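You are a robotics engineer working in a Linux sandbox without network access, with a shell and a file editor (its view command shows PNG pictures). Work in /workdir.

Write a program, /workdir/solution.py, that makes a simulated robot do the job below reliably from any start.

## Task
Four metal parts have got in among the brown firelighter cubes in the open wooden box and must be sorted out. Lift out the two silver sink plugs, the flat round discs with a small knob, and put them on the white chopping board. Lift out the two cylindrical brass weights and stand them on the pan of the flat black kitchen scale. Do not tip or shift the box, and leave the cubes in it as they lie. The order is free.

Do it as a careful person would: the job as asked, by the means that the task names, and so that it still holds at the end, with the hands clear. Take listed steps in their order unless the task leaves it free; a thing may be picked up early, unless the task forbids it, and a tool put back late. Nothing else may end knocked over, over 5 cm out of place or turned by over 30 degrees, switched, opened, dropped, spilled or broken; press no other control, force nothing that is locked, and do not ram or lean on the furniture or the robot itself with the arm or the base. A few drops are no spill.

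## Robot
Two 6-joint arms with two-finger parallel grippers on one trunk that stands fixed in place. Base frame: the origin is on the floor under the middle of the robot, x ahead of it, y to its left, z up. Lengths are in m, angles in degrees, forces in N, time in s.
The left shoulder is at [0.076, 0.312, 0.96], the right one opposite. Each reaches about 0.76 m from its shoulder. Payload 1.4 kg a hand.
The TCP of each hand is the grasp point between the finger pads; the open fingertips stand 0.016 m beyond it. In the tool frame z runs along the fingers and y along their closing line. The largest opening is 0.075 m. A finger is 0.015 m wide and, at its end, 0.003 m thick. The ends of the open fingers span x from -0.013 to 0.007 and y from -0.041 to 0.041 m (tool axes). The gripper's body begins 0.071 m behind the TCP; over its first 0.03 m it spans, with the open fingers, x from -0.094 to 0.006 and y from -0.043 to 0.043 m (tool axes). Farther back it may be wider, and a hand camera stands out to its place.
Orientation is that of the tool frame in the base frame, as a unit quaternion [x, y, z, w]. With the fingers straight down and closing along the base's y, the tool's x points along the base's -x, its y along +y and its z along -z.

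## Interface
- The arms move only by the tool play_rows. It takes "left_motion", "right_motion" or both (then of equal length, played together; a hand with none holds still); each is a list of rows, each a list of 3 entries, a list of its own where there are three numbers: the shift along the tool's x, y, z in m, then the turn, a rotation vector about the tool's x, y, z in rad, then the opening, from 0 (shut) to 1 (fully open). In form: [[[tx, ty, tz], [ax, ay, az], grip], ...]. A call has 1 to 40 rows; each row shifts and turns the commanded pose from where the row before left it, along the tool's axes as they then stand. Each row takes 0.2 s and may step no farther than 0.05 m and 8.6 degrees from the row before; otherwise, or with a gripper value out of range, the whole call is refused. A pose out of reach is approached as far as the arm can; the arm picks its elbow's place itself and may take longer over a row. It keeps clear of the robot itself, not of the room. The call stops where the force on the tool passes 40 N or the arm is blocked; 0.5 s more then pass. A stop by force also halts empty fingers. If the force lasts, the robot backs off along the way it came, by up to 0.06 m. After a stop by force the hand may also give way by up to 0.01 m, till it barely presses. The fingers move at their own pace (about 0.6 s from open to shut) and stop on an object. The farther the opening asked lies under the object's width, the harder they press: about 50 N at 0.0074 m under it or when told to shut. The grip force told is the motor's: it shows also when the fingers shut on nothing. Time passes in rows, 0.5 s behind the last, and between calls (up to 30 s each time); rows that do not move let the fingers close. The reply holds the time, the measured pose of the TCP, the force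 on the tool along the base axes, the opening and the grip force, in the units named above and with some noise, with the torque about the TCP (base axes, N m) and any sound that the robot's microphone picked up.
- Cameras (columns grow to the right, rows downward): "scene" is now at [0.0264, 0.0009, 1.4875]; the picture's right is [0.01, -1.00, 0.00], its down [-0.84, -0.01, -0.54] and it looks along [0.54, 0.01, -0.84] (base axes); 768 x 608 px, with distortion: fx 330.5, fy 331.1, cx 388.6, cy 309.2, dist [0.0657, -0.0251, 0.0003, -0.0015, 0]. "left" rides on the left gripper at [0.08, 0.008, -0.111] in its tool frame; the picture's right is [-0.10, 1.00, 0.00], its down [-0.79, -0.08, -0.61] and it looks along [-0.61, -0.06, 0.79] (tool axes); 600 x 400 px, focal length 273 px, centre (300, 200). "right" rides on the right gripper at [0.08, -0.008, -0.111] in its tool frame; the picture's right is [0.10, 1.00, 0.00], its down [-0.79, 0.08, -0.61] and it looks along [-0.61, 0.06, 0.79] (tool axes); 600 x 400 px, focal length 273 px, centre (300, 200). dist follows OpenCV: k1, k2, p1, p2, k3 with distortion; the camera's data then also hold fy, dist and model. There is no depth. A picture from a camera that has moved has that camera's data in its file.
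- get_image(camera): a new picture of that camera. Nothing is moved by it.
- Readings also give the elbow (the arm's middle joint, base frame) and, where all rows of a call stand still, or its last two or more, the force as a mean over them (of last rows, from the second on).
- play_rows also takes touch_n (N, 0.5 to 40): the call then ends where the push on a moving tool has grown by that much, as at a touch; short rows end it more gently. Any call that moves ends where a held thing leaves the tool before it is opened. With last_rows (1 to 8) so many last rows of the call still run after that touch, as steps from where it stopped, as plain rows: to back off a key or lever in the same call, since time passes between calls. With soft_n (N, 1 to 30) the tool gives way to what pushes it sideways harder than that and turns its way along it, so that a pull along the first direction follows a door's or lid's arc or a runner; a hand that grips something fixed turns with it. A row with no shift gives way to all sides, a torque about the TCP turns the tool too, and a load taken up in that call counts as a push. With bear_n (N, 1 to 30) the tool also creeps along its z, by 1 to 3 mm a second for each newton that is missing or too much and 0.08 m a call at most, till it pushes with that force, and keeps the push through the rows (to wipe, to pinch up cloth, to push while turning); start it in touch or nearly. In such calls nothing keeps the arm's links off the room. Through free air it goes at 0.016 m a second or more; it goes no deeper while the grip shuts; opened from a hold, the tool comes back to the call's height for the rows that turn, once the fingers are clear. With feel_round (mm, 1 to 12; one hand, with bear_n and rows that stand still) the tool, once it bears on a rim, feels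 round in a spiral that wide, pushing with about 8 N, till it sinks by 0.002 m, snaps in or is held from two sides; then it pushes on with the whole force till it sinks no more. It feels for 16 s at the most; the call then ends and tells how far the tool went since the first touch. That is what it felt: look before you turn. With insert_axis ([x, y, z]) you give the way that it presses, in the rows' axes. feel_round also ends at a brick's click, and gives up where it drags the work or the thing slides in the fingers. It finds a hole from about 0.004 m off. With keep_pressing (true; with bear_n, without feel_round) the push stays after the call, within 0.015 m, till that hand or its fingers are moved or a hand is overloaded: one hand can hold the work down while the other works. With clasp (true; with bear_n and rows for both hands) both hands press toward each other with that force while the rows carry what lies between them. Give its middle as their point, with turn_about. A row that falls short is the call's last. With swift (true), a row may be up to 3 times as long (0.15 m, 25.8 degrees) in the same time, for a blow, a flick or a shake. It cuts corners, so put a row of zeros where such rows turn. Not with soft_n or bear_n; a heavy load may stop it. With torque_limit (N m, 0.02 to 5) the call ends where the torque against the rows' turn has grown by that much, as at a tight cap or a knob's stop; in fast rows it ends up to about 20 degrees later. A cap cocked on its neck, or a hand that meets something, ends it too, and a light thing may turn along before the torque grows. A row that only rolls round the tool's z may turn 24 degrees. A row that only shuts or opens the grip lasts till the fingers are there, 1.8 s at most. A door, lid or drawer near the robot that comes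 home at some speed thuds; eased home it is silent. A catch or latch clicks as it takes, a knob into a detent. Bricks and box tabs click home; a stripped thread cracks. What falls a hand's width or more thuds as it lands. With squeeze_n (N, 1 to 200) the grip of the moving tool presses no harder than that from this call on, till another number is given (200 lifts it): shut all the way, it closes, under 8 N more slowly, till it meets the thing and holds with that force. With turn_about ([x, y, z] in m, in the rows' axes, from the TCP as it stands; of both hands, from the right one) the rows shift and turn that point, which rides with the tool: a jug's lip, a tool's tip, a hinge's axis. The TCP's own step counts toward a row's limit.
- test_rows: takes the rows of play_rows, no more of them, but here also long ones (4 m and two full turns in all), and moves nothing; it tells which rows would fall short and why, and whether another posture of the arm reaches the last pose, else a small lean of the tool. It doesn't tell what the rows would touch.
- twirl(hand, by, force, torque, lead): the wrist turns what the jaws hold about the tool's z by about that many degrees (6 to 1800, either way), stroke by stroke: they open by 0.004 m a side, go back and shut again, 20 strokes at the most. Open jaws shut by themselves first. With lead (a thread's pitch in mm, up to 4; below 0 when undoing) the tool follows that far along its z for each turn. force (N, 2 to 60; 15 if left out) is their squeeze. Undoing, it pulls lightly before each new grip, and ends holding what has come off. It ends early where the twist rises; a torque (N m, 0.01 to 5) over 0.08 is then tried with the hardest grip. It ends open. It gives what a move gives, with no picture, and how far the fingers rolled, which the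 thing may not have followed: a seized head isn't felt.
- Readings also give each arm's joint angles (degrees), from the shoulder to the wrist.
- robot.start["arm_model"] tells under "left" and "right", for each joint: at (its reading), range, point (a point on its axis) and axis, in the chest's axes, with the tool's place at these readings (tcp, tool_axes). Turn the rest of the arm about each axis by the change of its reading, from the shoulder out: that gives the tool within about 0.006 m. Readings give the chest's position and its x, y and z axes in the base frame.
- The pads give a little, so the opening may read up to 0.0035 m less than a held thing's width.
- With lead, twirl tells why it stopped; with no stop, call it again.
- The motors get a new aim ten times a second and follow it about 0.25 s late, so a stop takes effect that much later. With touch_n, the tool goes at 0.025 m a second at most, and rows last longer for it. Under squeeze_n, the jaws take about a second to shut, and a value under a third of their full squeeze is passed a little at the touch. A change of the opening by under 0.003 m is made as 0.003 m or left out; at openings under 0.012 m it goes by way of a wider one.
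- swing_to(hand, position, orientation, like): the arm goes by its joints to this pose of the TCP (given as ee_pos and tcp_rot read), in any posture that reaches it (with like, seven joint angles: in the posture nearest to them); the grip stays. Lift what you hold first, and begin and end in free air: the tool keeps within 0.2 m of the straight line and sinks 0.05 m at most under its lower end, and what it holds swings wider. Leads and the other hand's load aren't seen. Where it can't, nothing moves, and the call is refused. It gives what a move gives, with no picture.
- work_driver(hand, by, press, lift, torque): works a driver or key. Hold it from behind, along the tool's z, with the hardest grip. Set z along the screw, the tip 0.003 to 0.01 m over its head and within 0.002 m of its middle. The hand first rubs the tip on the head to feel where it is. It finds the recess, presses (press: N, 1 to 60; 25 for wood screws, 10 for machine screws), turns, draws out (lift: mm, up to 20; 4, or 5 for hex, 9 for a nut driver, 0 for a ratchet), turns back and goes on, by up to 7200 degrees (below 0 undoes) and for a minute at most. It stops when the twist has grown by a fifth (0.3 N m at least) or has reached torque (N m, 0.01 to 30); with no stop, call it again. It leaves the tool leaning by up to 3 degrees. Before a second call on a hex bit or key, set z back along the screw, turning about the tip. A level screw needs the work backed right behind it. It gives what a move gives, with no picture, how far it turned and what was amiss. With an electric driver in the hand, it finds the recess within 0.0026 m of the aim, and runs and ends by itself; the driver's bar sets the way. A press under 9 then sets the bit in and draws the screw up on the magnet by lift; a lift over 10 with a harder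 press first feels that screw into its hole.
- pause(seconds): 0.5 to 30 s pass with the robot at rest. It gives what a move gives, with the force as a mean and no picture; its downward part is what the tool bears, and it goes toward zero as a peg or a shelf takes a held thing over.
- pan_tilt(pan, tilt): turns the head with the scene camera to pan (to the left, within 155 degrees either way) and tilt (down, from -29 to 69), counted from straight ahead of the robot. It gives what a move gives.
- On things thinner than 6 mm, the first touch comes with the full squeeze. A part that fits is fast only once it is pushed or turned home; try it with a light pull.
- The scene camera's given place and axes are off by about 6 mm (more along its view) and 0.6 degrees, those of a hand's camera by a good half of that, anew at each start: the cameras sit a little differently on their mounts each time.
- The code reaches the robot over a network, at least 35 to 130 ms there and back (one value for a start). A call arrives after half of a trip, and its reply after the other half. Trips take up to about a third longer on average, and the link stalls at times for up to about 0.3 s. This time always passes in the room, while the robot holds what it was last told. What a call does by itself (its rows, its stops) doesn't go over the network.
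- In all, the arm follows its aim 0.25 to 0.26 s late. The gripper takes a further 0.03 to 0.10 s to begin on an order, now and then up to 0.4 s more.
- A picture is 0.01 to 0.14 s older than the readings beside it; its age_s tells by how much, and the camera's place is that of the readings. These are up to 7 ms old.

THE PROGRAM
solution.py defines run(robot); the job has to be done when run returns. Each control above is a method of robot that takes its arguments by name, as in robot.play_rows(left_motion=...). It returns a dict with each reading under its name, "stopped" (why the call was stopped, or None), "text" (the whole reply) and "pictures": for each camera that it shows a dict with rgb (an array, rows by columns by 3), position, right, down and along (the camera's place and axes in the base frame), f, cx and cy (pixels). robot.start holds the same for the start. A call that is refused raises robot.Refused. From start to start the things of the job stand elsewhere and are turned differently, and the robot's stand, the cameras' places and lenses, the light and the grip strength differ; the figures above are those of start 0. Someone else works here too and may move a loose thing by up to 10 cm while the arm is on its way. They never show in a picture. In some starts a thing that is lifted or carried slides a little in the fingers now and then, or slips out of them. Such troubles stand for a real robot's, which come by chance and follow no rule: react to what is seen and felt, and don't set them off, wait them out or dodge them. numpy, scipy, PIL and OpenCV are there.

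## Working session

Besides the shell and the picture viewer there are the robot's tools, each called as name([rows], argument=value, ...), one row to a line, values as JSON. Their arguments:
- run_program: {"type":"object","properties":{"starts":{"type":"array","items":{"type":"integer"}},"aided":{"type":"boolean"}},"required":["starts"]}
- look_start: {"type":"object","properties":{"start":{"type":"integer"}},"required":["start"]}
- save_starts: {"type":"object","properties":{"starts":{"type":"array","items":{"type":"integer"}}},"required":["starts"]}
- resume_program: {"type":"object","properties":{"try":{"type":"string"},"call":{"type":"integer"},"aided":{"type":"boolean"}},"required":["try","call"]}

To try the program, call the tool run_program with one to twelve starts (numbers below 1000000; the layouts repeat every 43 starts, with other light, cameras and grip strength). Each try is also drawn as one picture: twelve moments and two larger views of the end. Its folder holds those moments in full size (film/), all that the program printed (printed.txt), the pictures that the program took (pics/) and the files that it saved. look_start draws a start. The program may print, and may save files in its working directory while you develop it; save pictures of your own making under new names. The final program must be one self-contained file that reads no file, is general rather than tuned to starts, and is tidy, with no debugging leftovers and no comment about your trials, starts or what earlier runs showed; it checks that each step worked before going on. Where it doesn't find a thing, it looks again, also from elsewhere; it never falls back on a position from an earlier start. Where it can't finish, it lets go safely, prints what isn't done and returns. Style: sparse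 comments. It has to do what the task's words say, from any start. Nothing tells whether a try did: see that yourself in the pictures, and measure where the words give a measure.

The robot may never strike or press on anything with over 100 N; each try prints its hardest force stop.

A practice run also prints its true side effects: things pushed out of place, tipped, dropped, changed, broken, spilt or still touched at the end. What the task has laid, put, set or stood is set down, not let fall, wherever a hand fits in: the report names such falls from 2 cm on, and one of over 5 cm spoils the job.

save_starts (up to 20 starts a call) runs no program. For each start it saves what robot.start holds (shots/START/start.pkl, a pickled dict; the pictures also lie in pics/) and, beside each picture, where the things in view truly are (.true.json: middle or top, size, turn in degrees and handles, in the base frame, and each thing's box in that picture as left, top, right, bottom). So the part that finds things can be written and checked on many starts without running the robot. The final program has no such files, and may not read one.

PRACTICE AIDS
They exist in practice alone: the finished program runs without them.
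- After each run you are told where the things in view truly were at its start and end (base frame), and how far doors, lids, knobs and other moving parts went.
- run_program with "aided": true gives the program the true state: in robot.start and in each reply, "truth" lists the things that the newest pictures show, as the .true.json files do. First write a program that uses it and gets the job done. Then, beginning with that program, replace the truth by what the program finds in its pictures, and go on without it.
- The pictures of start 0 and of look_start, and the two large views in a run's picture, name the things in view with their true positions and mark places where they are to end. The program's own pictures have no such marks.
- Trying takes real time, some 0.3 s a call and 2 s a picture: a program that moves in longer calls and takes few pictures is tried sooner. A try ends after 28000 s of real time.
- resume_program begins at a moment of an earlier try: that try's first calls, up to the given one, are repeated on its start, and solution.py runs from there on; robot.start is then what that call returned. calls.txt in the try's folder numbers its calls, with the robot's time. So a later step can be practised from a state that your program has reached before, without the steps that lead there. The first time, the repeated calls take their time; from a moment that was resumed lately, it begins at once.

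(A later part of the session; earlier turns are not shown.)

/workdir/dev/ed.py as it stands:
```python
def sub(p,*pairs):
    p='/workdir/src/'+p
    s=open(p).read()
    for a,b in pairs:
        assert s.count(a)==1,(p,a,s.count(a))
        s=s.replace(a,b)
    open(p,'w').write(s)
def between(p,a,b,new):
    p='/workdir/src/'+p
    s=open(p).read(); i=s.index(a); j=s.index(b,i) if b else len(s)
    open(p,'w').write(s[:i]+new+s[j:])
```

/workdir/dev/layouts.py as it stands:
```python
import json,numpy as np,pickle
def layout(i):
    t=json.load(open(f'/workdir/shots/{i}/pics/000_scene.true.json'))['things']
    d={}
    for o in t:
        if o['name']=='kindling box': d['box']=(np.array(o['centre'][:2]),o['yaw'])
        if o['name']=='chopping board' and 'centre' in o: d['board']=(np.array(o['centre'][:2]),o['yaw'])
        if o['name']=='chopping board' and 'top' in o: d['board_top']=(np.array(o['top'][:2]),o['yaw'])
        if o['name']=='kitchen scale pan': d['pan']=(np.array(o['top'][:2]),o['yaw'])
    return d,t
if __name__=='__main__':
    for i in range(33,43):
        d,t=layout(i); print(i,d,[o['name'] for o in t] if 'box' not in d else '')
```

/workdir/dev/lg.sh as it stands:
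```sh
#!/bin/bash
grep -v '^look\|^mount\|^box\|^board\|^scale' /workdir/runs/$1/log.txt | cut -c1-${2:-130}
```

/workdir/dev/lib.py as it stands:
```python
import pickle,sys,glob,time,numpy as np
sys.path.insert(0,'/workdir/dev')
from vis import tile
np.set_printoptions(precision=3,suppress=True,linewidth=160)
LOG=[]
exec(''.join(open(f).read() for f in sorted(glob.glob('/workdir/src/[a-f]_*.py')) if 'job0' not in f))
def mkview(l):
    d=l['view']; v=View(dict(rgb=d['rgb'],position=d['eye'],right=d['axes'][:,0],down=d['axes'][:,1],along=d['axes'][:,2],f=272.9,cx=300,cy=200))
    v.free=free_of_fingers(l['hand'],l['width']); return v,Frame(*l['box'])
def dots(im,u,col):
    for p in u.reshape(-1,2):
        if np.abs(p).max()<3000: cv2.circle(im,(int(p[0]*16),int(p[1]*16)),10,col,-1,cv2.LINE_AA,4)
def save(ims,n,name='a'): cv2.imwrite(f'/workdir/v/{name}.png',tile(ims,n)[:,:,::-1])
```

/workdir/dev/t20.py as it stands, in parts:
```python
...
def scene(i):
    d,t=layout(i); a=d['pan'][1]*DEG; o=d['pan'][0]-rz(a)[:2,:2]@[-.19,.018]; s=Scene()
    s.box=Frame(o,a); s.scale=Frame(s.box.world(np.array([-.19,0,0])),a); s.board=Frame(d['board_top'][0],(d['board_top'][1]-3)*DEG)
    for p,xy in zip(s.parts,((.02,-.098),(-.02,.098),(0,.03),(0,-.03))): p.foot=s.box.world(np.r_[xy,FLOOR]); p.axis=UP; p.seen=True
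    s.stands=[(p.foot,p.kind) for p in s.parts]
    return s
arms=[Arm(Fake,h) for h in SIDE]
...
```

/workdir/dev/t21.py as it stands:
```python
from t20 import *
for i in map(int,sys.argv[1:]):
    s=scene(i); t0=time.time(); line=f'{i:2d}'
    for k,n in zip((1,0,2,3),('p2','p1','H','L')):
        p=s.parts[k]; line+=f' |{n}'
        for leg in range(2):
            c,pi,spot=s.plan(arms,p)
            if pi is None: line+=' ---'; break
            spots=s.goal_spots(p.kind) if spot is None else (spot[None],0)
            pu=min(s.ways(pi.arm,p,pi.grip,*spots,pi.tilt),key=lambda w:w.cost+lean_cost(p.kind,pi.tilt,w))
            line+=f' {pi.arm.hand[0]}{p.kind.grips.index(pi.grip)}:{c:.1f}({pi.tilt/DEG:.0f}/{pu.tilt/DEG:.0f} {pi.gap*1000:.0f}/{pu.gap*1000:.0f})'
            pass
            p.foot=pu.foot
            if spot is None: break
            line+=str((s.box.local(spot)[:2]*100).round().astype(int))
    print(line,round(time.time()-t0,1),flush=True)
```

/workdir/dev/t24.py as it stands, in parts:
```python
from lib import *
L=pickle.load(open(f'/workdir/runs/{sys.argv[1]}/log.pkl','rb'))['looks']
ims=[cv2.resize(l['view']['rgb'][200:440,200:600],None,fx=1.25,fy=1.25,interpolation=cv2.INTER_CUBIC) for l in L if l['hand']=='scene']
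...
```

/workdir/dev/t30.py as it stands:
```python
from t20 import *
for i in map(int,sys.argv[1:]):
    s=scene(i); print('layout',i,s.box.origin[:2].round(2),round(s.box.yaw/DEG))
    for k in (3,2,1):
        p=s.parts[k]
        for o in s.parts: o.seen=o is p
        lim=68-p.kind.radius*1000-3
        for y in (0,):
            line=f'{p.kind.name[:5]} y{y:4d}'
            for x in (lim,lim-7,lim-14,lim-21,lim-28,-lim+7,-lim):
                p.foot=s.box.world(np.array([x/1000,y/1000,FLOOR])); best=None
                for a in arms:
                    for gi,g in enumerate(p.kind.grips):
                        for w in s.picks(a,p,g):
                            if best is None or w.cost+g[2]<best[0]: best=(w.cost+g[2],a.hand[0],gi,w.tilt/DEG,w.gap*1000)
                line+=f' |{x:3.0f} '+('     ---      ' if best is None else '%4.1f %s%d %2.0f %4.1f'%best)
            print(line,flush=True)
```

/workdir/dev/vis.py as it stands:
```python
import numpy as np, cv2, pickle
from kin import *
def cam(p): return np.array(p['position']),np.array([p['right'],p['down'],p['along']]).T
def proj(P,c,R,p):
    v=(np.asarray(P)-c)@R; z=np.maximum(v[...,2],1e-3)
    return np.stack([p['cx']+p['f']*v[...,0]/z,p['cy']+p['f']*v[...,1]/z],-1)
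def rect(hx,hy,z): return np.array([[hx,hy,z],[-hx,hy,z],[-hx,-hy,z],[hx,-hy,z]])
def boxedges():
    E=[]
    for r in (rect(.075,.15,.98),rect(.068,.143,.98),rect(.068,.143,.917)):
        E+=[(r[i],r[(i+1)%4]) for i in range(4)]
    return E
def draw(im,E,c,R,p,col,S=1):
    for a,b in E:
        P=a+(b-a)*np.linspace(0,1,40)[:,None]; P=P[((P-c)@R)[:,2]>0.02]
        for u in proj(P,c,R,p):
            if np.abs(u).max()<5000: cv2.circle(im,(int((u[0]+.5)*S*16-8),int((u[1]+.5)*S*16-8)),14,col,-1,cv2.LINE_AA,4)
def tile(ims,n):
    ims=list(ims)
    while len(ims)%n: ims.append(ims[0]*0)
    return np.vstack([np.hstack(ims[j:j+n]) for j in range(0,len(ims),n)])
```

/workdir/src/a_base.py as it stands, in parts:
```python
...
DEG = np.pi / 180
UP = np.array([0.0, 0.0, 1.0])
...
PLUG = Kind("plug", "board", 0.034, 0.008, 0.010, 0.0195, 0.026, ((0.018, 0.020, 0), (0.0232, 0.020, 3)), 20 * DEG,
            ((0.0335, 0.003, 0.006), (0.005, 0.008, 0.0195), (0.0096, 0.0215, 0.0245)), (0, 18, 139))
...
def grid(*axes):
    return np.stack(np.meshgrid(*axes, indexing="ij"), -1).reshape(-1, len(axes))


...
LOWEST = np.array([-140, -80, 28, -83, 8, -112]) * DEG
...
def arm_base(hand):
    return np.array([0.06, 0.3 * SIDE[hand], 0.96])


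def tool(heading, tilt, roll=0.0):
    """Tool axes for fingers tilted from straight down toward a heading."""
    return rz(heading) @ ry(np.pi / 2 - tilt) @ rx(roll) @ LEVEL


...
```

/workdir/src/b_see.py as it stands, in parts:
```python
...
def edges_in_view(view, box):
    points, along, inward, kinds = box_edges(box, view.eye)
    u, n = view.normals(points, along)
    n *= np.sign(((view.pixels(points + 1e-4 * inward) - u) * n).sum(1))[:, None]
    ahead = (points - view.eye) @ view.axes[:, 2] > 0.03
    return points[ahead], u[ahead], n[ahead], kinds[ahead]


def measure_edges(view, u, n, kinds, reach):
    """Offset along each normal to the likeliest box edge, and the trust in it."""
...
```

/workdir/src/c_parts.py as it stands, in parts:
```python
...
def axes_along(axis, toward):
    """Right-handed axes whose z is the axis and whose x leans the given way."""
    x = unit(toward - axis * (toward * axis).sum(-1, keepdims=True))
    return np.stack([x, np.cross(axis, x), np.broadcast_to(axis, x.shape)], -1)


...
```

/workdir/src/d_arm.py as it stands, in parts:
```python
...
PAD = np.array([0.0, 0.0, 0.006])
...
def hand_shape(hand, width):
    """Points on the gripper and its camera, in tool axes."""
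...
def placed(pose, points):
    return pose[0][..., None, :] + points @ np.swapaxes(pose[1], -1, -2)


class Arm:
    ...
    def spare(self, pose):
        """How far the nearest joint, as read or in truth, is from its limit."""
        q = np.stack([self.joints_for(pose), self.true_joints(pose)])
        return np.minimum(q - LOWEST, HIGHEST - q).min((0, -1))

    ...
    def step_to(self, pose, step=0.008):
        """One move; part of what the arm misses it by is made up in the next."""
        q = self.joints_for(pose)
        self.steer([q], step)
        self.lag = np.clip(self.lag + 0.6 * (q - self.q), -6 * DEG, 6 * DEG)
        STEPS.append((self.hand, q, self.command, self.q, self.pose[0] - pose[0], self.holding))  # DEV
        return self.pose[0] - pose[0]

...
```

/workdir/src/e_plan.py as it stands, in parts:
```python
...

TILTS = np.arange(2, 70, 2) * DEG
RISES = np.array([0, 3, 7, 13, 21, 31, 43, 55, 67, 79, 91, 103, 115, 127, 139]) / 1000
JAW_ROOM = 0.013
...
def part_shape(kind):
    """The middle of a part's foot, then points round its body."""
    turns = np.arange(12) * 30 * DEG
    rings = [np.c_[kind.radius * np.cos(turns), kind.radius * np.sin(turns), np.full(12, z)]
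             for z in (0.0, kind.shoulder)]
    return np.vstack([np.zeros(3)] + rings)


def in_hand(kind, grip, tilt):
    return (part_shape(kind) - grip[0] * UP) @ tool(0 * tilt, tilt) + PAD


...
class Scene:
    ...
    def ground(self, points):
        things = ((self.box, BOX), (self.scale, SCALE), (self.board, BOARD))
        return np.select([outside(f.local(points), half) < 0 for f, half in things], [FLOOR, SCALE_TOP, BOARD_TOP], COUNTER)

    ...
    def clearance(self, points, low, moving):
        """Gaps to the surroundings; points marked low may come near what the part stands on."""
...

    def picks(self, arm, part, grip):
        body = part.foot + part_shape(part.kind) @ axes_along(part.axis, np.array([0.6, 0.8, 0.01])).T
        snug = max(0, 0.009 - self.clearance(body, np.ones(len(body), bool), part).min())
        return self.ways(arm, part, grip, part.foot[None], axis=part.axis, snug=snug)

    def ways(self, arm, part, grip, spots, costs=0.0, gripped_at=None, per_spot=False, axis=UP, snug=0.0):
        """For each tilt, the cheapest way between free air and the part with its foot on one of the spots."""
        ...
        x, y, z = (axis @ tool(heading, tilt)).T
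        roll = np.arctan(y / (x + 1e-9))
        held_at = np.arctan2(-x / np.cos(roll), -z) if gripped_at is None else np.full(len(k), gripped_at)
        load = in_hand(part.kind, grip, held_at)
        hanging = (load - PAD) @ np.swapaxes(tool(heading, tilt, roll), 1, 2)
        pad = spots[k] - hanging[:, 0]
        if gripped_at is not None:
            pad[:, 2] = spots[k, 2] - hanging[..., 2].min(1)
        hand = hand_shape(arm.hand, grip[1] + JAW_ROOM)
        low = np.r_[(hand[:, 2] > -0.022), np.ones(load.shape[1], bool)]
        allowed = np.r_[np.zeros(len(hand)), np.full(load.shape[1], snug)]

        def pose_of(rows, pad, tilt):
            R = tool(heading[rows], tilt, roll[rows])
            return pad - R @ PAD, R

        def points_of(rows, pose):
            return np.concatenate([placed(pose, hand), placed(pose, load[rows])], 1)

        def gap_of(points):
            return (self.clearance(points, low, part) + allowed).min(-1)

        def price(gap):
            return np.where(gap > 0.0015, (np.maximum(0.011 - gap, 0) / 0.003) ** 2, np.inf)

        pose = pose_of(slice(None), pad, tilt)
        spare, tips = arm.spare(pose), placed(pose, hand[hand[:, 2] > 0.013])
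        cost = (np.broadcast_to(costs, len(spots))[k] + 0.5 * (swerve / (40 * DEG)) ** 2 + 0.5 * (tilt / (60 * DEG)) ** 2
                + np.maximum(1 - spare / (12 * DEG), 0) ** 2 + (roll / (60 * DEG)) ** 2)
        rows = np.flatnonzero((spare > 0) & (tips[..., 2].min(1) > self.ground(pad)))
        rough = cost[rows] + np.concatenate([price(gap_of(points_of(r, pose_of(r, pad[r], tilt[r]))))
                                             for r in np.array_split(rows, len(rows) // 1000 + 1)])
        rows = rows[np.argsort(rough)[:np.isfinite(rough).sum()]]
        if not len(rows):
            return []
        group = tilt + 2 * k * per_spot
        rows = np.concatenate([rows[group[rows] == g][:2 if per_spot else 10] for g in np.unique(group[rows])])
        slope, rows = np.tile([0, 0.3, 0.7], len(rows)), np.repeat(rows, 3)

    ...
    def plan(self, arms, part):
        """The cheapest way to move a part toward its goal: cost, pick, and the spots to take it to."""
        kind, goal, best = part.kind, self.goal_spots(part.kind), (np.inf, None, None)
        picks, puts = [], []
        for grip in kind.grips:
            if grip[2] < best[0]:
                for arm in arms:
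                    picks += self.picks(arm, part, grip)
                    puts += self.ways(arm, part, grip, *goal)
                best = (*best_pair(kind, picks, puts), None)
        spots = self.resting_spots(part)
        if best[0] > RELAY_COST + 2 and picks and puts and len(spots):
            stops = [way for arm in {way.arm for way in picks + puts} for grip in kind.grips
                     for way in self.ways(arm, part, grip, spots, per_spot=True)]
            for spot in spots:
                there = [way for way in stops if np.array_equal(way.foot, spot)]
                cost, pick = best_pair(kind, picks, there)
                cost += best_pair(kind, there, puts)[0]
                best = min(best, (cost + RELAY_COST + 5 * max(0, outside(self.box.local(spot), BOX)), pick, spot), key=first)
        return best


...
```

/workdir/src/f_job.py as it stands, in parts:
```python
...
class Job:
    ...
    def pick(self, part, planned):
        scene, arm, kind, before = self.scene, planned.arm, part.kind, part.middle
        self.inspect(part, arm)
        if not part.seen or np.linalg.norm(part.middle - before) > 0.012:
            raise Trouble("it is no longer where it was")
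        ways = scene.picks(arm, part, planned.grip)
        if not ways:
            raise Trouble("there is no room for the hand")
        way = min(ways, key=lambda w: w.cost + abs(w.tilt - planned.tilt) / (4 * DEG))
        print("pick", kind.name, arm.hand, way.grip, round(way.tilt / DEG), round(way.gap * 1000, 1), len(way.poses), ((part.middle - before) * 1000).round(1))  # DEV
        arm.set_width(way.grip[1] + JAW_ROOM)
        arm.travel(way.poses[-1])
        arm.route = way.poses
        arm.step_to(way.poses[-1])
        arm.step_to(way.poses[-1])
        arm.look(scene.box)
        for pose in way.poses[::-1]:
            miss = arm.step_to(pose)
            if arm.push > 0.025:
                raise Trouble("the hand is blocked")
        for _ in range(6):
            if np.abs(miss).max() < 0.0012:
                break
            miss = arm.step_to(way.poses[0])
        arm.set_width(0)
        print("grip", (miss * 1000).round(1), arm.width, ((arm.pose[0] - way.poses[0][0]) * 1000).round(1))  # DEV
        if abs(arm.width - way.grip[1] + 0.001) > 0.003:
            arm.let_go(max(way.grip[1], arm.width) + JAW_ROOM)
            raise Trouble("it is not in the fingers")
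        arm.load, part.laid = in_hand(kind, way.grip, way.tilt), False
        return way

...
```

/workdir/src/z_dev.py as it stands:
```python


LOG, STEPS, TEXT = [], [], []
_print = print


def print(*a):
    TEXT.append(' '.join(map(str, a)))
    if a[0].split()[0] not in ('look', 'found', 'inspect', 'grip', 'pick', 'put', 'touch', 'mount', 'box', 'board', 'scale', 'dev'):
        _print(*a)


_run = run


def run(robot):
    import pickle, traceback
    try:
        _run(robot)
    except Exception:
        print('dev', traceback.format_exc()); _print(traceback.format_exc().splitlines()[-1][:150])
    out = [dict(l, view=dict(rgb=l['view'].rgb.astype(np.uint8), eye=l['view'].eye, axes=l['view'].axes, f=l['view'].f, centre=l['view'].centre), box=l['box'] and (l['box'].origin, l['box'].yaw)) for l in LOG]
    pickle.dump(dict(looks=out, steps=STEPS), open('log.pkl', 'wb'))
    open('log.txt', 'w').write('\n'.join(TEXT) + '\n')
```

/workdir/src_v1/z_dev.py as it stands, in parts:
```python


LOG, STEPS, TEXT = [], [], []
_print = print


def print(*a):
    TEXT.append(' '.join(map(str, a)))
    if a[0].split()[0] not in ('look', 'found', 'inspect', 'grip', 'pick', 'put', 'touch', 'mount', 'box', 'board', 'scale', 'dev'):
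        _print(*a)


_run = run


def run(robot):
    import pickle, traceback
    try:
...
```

```bash
cd /workdir/dev; cat > t32.py <<'E'
from t20 import *
import lib
for i in (25,22,34):
    s=scene(i); p=s.parts[0]
    for o in s.parts[1:]: o.seen=0
    for elbow in (28,22,16):
        LOWEST[2]=elbow*DEG
        line=f'{i} elbow {elbow}'
        for padz in (0.006,0.010,0.014):
            sw,t,r=grid(np.arange(-48,49,3)*DEG,np.arange(20,70,1)*DEG,np.arange(-30,31,10)*DEG).T
            off=p.foot-arm_base('left'); h=np.arctan2(off[1],off[0])+sw
            R=tool(h,t,r); P=p.foot+0.0232*UP-R@np.array([0,0,padz])
            ok=arms[0].spare((P,R))>0
            hand=hand_shape('left',0.02+0.010); low=hand[:,2]>-0.022
            g=np.where(ok,s.clearance(placed((P,R),hand),low,p).min(1),-1)
            k=g.argmax(); k0=np.where(r==0,g,-1).argmax()
            line+=f' | pad{padz*1000:.0f} {g[k0]*1000:.1f} (sw{sw[k0]/DEG:.0f} t{t[k0]/DEG:.0f}) roll {g[k]*1000:.1f} ({sw[k]/DEG:.0f} {t[k]/DEG:.0f} {r[k]/DEG:.0f})'
        print(line)
E
python t32.py; ./lg.sh 025_start22 | grep -v '^found\|^dev'; grep '^look' ../runs/025_start22/log.txt | tail -12 | cut -c1-100
```

```text
25 elbow 28 | pad6 -0.9 (sw-27 t45) roll 9.1 (6 41 30) | pad10 -0.9 (sw-24 t44) roll 9.1 (6 41 30) | pad14 -0.7 (sw-24 t44) roll 9.8 (9 41 30)
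25 elbow 22 | pad6 -0.9 (sw-27 t45) roll 9.6 (9 41 30) | pad10 -0.1 (sw-27 t44) roll 10.1 (6 40 30) | pad14 -0.1 (sw-27 t44) roll 9.8 (9 41 30)
25 elbow 16 | pad6 -0.1 (sw-27 t44) roll 10.1 (6 40 30) | pad10 -0.1 (sw-27 t44) roll 10.1 (6 40 30) | pad14 -0.1 (sw-27 t44) roll 10.5 (9 40 30)
22 elbow 28 | pad6 -1.9 (sw-6 t46) roll 6.2 (3 45 30) | pad10 -1.9 (sw24 t61) roll 6.4 (6 45 30) | pad14 -1.8 (sw3 t49) roll 7.3 (3 44 30)
22 elbow 22 | pad6 -1.8 (sw-3 t45) roll 7.3 (3 44 30) | pad10 -1.9 (sw24 t61) roll 7.3 (3 44 30) | pad14 -1.8 (sw3 t49) roll 7.3 (6 44 30)
22 elbow 16 | pad6 -1.8 (sw-3 t45) roll 7.3 (3 44 30) | pad10 -1.9 (sw24 t61) roll 7.3 (3 44 30) | pad14 -1.8 (sw3 t49) roll 8.3 (3 43 30)
34 elbow 28 | pad6 -2.1 (sw-3 t57) roll -2.0 (-18 62 30) | pad10 -2.3 (sw6 t57) roll -2.0 (-18 62 30) | pad14 -2.3 (sw3 t62) roll -1.9 (15 58 30)
34 elbow 22 | pad6 -2.1 (sw-3 t57) roll -1.8 (6 56 30) | pad10 -2.0 (sw27 t61) roll -1.5 (15 58 30) | pad14 -2.3 (sw3 t62) roll -1.2 (15 57 30)
34 elbow 16 | pad6 -2.1 (sw-3 t57) roll -1.8 (15 58 30) | pad10 -2.0 (sw27 t61) roll -1.5 (15 58 30) | pad14 -2.3 (sw3 t62) roll -1.2 (15 57 30)
pick plug left (0.018, 0.02, 0) 44 11.2 11 [-0.5 -0.   0. ]
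grip [0.8 0.2 1.1] 0.0192 [-0.1  0.3  1.4]
put left 58 10.4 12 [ 0.518 -0.216  0.919]
touch [ 1.6 -2.4  0.5] 17.2
pick large weight left (0.016, 0.031, 0) 36 10.5 11 [-3. -2.  0.]
grip [ 0.3 -0.2  0.2] 0.0298 [ 0.5 -0.4  0.1]
put left 36 17.0 11 [ 0.487 -0.034  0.91 ]
touch [ 3.4 -2.9 -0.1] 8.3
pick large weight right (0.016, 0.031, 0) 50 13.6 11 [ 0.  -0.5  0. ]
grip [-0.2  1.1 -0. ] 0.0298 [ 0.1  0.1 -1.8]
put right 58 9.7 11 [ 0.704 -0.04   0.928]
touch [ 3.1  1.7 -1.3] 7.2
pick small weight left (0.0195, 0.024, 1.5) 44 10.0 11 [ 1. -0.  0.]
grip [-0.1  0.2 -1.1] 0.0232 [-1.2  0.  -1.7]
put left 44 16.8 11 [ 0.508 -0.055  0.91 ]
touch [ 4.5 -3.2 -2.1] 16.6
pick small weight right (0.037, 0.0154, 4) 58 12.3 11 [2.5 3.  0. ]
grip [0.9 0.2 1.2] 0.0 [5.3 2.9 7.1]
The small weight has to be tried again: it is not in the fingers.
pick small weight right (0.037, 0.0154, 4) 58 12.3 11 [-1. -0.  0.]
grip [ 0.4 -0.  -0. ] 0.0148 [ 1.2 -0.1 -0.1]
put right 64 11.6 10 [ 0.736 -0.072  0.928]
touch [4.3 1.3 0.6] 12.2
Not done: a plug is not on the board.
look right 4 0.46 94 0.6 [-0.  0.  0.] [-0.7  0.1 -0.2]
look right 4 0.58 140 1.1 [-0.2 -0.1 -0. ] [-0.3  0.1 -0.8]
look right 4 0.47 120 1.5 [ 0.  -0.1  0.2] [-1.2  0.9 -0. ]
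look left 1 0.87 172 0.9 [ 0.  0. -0.] [-0.3  0.8 -0.8]
look left 1 0.94 84 0.4 [-0.1 -0.   0. ] [-0.1 -0.3  0.2]
look right 1 0.97 211 0.8 [ 0.  -0.1  0. ] [-0.7  0.4  0.3]
look right 1 0.96 250 2.7 [-0.   0.1  0.4] [-0.1  2.6  0.6]
look right 4 0.81 163 0.7 [-0.   0.  -0.1] [-0.6 -0.4  0.1]
look right 1 0.95 274 0.9 [ 0.  -0.1  0.2] [-0.  -0.1  0.1]
look right 1 0.9 209 1.6 [-0.1  0.2  0.2] [-0.3 -0.1 -1.2]
look right 4 0.85 169 1.9 [ 0.2 -0.1 -0.1] [-0.4 -0.4  2. ]
look right 4 0.84 165 1.1 [-0.1  0.  -0.1] [ 0.3 -0.6 -0.4]
```

```bash
cd /workdir/dev; grep -n '^look\|^pick\|^grip\|^found' ../runs/025_start22/log.txt | tail -32 | head -22| cut -c1-110; cat > t33.py <<'E'
from lib import *
L=pickle.load(open(f'/workdir/runs/{sys.argv[1]}/log.pkl','rb'))['looks']
ims=[]
for l in [l for l in L if l['hand']!='scene' and l['share']<float(sys.argv[2])][-6:]:
    v,box=mkview(l); im=v.rgb.astype(np.uint8).copy()
    pts,u,n,k=edges_in_view(v,box); off,tr=measure_edges(v,u,n,k,3)
    ok=(np.abs(off)<1.3)&(tr>0.1)
    dots(im,u[ok],(0,255,0)); dots(im,u[~ok],(255,0,0)); ims.append(im[:300])
save(ims,2)
E
python t33.py 025_start22 0.7
```

```text
58:look right 1 0.92 267 0.8 [ 0.1 -0.2  0.1] [-0.6 -0.1 -0.3]
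59:found large weight 1 0.2 [ -5.7 209.3 910. ]
60:look right 1 0.9 257 1.5 [-0.1 -0.2 -0.1] [ 1.9 -0.3  1.3]
61:found large weight 1 0.19 [ -6.  209.7 910. ]
62:pick large weight right (0.016, 0.031, 0) 50 13.6 11 [ 0.  -0.5  0. ]
63:look right 4 0.83 178 1.5 [-0.  -0.2 -0.2] [-0.2 -1.2  0.6]
64:grip [-0.2  1.1 -0. ] 0.0298 [ 0.1  0.1 -1.8]
74:look right 4 0.46 94 0.6 [-0.  0.  0.] [-0.7  0.1 -0.2]
75:look right 4 0.58 140 1.1 [-0.2 -0.1 -0. ] [-0.3  0.1 -0.8]
76:look right 4 0.47 120 1.5 [ 0.  -0.1  0.2] [-1.2  0.9 -0. ]
77:found large weight 1 0.23 [-156.3   56.5  928. ]
78:look left 1 0.87 172 0.9 [ 0.  0. -0.] [-0.3  0.8 -0.8]
79:found small weight 1 0.18 [ -1.1 -29.8 917. ]
80:pick small weight left (0.0195, 0.024, 1.5) 44 10.0 11 [ 1. -0.  0.]
81:look left 1 0.94 84 0.4 [-0.1 -0.   0. ] [-0.1 -0.3  0.2]
82:grip [-0.1  0.2 -1.1] 0.0232 [-1.2  0.  -1.7]
91:look right 1 0.97 211 0.8 [ 0.  -0.1  0. ] [-0.7  0.4  0.3]
92:found small weight 1 0.2 [-36.4 210.7 910. ]
93:look right 1 0.96 250 2.7 [-0.   0.1  0.4] [-0.1  2.6  0.6]
94:found small weight 1 0.2 [-36.  206.8 910. ]
95:pick small weight right (0.037, 0.0154, 4) 58 12.3 11 [2.5 3.  0. ]
96:look right 4 0.81 163 0.7 [-0.   0.  -0.1] [-0.6 -0.4  0.1]
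```

View /workdir/v/a.png

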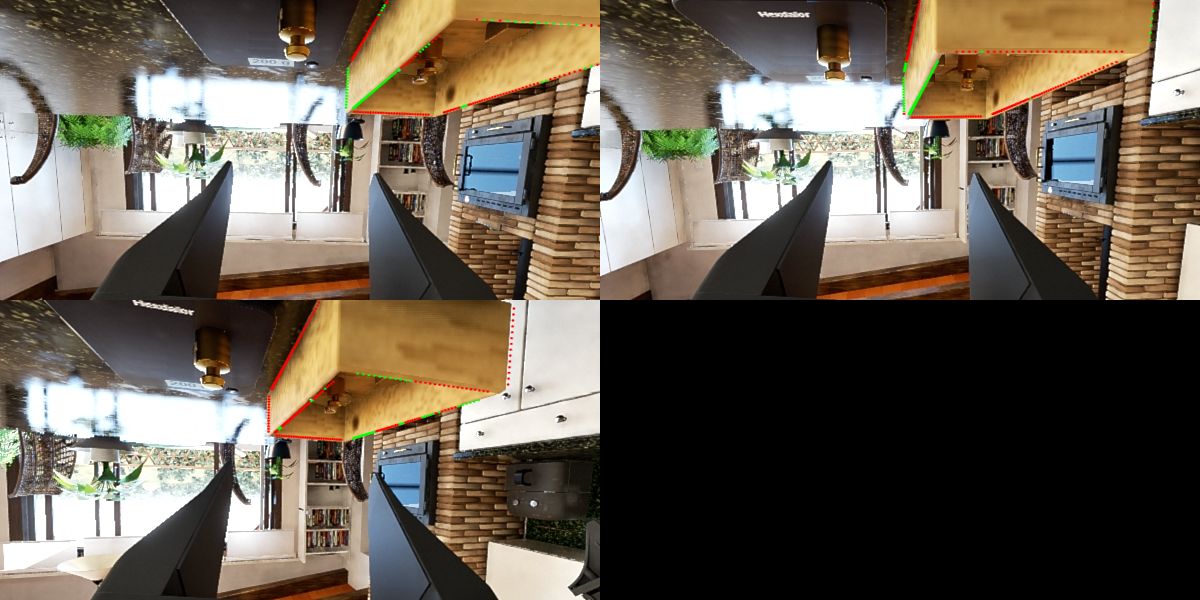

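```bash
cd /workdir/dev; python - <<'E'
from ed import *
between('e_plan.py','    def picks(self','        hand = hand_shape(arm.hand, grip[1] + JAW_ROOM)','''    def ways(self, arm, part, grip, spots=None, costs=0.0, gripped_at=None, per_spot=False):
        """For each tilt, the cheapest way between free air and the part, as it lies or standing on one of the spots."""
        kind, axis, skews, snug = part.kind, UP, [0], 0.0
        if spots is None:
            spots, axis, skews = part.foot[None], part.axis, SKEWS
            body = part.foot + part_shape(kind) @ axes_along(axis, np.array([0.6, 0.8, 0.01])).T
            snug = max(0, 0.009 - self.clearance(body, np.ones(len(body), bool), part).min())
        k, swerve, tilt, skew = grid(np.arange(len(spots)), SWERVES, TILTS, skews).T
        k = k.astype(int)
        offset = spots[k] - arm_base(arm.hand)
        heading = np.arctan2(offset[:, 1], offset[:, 0]) + swerve
        x, y, _ = (axis @ tool(heading, tilt)).T
        roll = np.arctan(y / (x + 1e-9)) + skew
        R = tool(heading, tilt, roll)
        x, askew, z = (axis @ R).T
        held_at = np.arctan2(-x, -z) if gripped_at is None else np.full(len(k), gripped_at)
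        load, pad = in_hand(kind, grip, held_at), spots[k] + grip[0] * axis
        if gripped_at is not None:
            hanging = (load - PAD) @ np.swapaxes(R, 1, 2)
            pad = spots[k] - np.c_[hanging[:, 0, :2], hanging[..., 2].min(1)]
''')
between('e_plan.py','        pose = pose_of(slice(None), pad, tilt)','        rough = cost[rows]','''        tips = placed((pad - R @ PAD, R), hand[hand[:, 2] > 0.013])
        sunk = self.ground(pad) - tips[..., 2].min(1)
        if kind is PLUG and gripped_at is None:
            sunk = np.maximum(sunk, 0.0055 - ((tips - spots[k, None]) @ axis).min(1))
        sunk = np.maximum(sunk, 0)
        pad = pad + sunk[:, None] * UP
        spare = arm.spare((pad - R @ PAD, R))
        cost = (np.broadcast_to(costs, len(spots))[k] + 0.5 * (swerve / (40 * DEG)) ** 2 + 0.5 * (tilt / (60 * DEG)) ** 2
                + np.maximum(1 - spare / (12 * DEG), 0) ** 2 + 0.5 * (roll / (60 * DEG)) ** 2
                + (askew / 0.17) ** 2 + (sunk / 0.004) ** 2)
        rows = np.flatnonzero((spare > 0) & (sunk < 0.009) & (np.abs(askew) < 0.4))
''')
sub('e_plan.py',("TILTS = np.arange(2, 70, 2) * DEG","SWERVES, TILTS, SKEWS = np.arange(-48, 49, 8) * DEG, np.arange(2, 70, 2) * DEG, np.arange(-30, 31, 10) * DEG"),
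("self.picks(arm, part, grip)","self.ways(arm, part, grip)"))
sub('f_job.py',("scene.picks(arm, part, planned.grip)","scene.ways(arm, part, planned.grip)"),
('''        for _ in range(6):
            if np.abs(miss).max() < 0.0012:
                break
            miss = arm.step_to(way.poses[0])
''','''        for _ in range(8):
            before, miss = miss, arm.step_to(way.poses[0])
            if np.abs(miss).max() < 0.0013 and np.abs(miss - before).max() < 0.002:
                break
'''))
E
sed -i 's/s.picks(a,p,g)/s.ways(a,p,g)/' t30.py; sed -i "s/zip((1,0,2,3),('p2','p1','H','L'))/zip((1,2,3,0),('p2','H','L','p1'))/" t21.py
python t21.py 0 25 > /tmp/o1 & python t21.py 22 34 >/tmp/o2; wait; cat /tmp/o1 /tmp/o2
```

```text
 0 |p2 l0:1.2(42/48 11/17) |H l0:0.6(40/40 12/20) |L l0:0.6(40/42 11/13) |p1 l0:6.4(24/24 12/11)[-2 10] r0:2.8(48/46 9/30) 22.6
25 |p2 l0:0.8(44/44 11/35) |H l0:4.6(38/38 12/12)[-3 21] r0:0.8(52/52 12/13) |L l0:6.1(42/42 12/12)[-3 21] r0:2.0(52/54 11/11) |p1 l0:9.5(38/44 8/11) 57.6
22 |p2 l0:4.4(42/42 11/17)[-3 21] r0:0.2(24/24 27/43) |H l0:7.9(38/38 13/17)[ 0 21] r1:4.0(54/60 12/13) |L l0:13.7(42/42 11/17)[-3 21] r2:9.1(58/66 12/9) |p1 l0:14.3(42/42 6/17)[-3 21] r0:0.2(24/24 27/42) 90.5
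34 |p2 l0:3.5(50/54 9/17) |H l1:14.0(48/48 12/17)[ 0 21] r2:7.6(60/68 14/10) |L --- |p1 --- 22.6
```

```bash
cd /workdir; ls; wc -l src/*.py; cat src/mk.sh; src/mk.sh; wc -l solution.py
```

```text
dev
pics
runs
shots
solution.py
src
src_v1
start0
v
  174 src/a_base.py
  257 src/b_see.py
  167 src/c_parts.py
  249 src/d_arm.py
  235 src/e_plan.py
  244 src/f_job.py
   24 src/z_dev.py
 1350 total
#!/bin/bash
cd /workdir/src
if [ "$1" = final ]; then cat [a-f]_*.py | grep -v '# DEV$' > ../solution.py
else cat [a-f]_*.py z_dev.py > ../solution.py; fi
cd ..; python -c "import solution"
1350 solution.py
```

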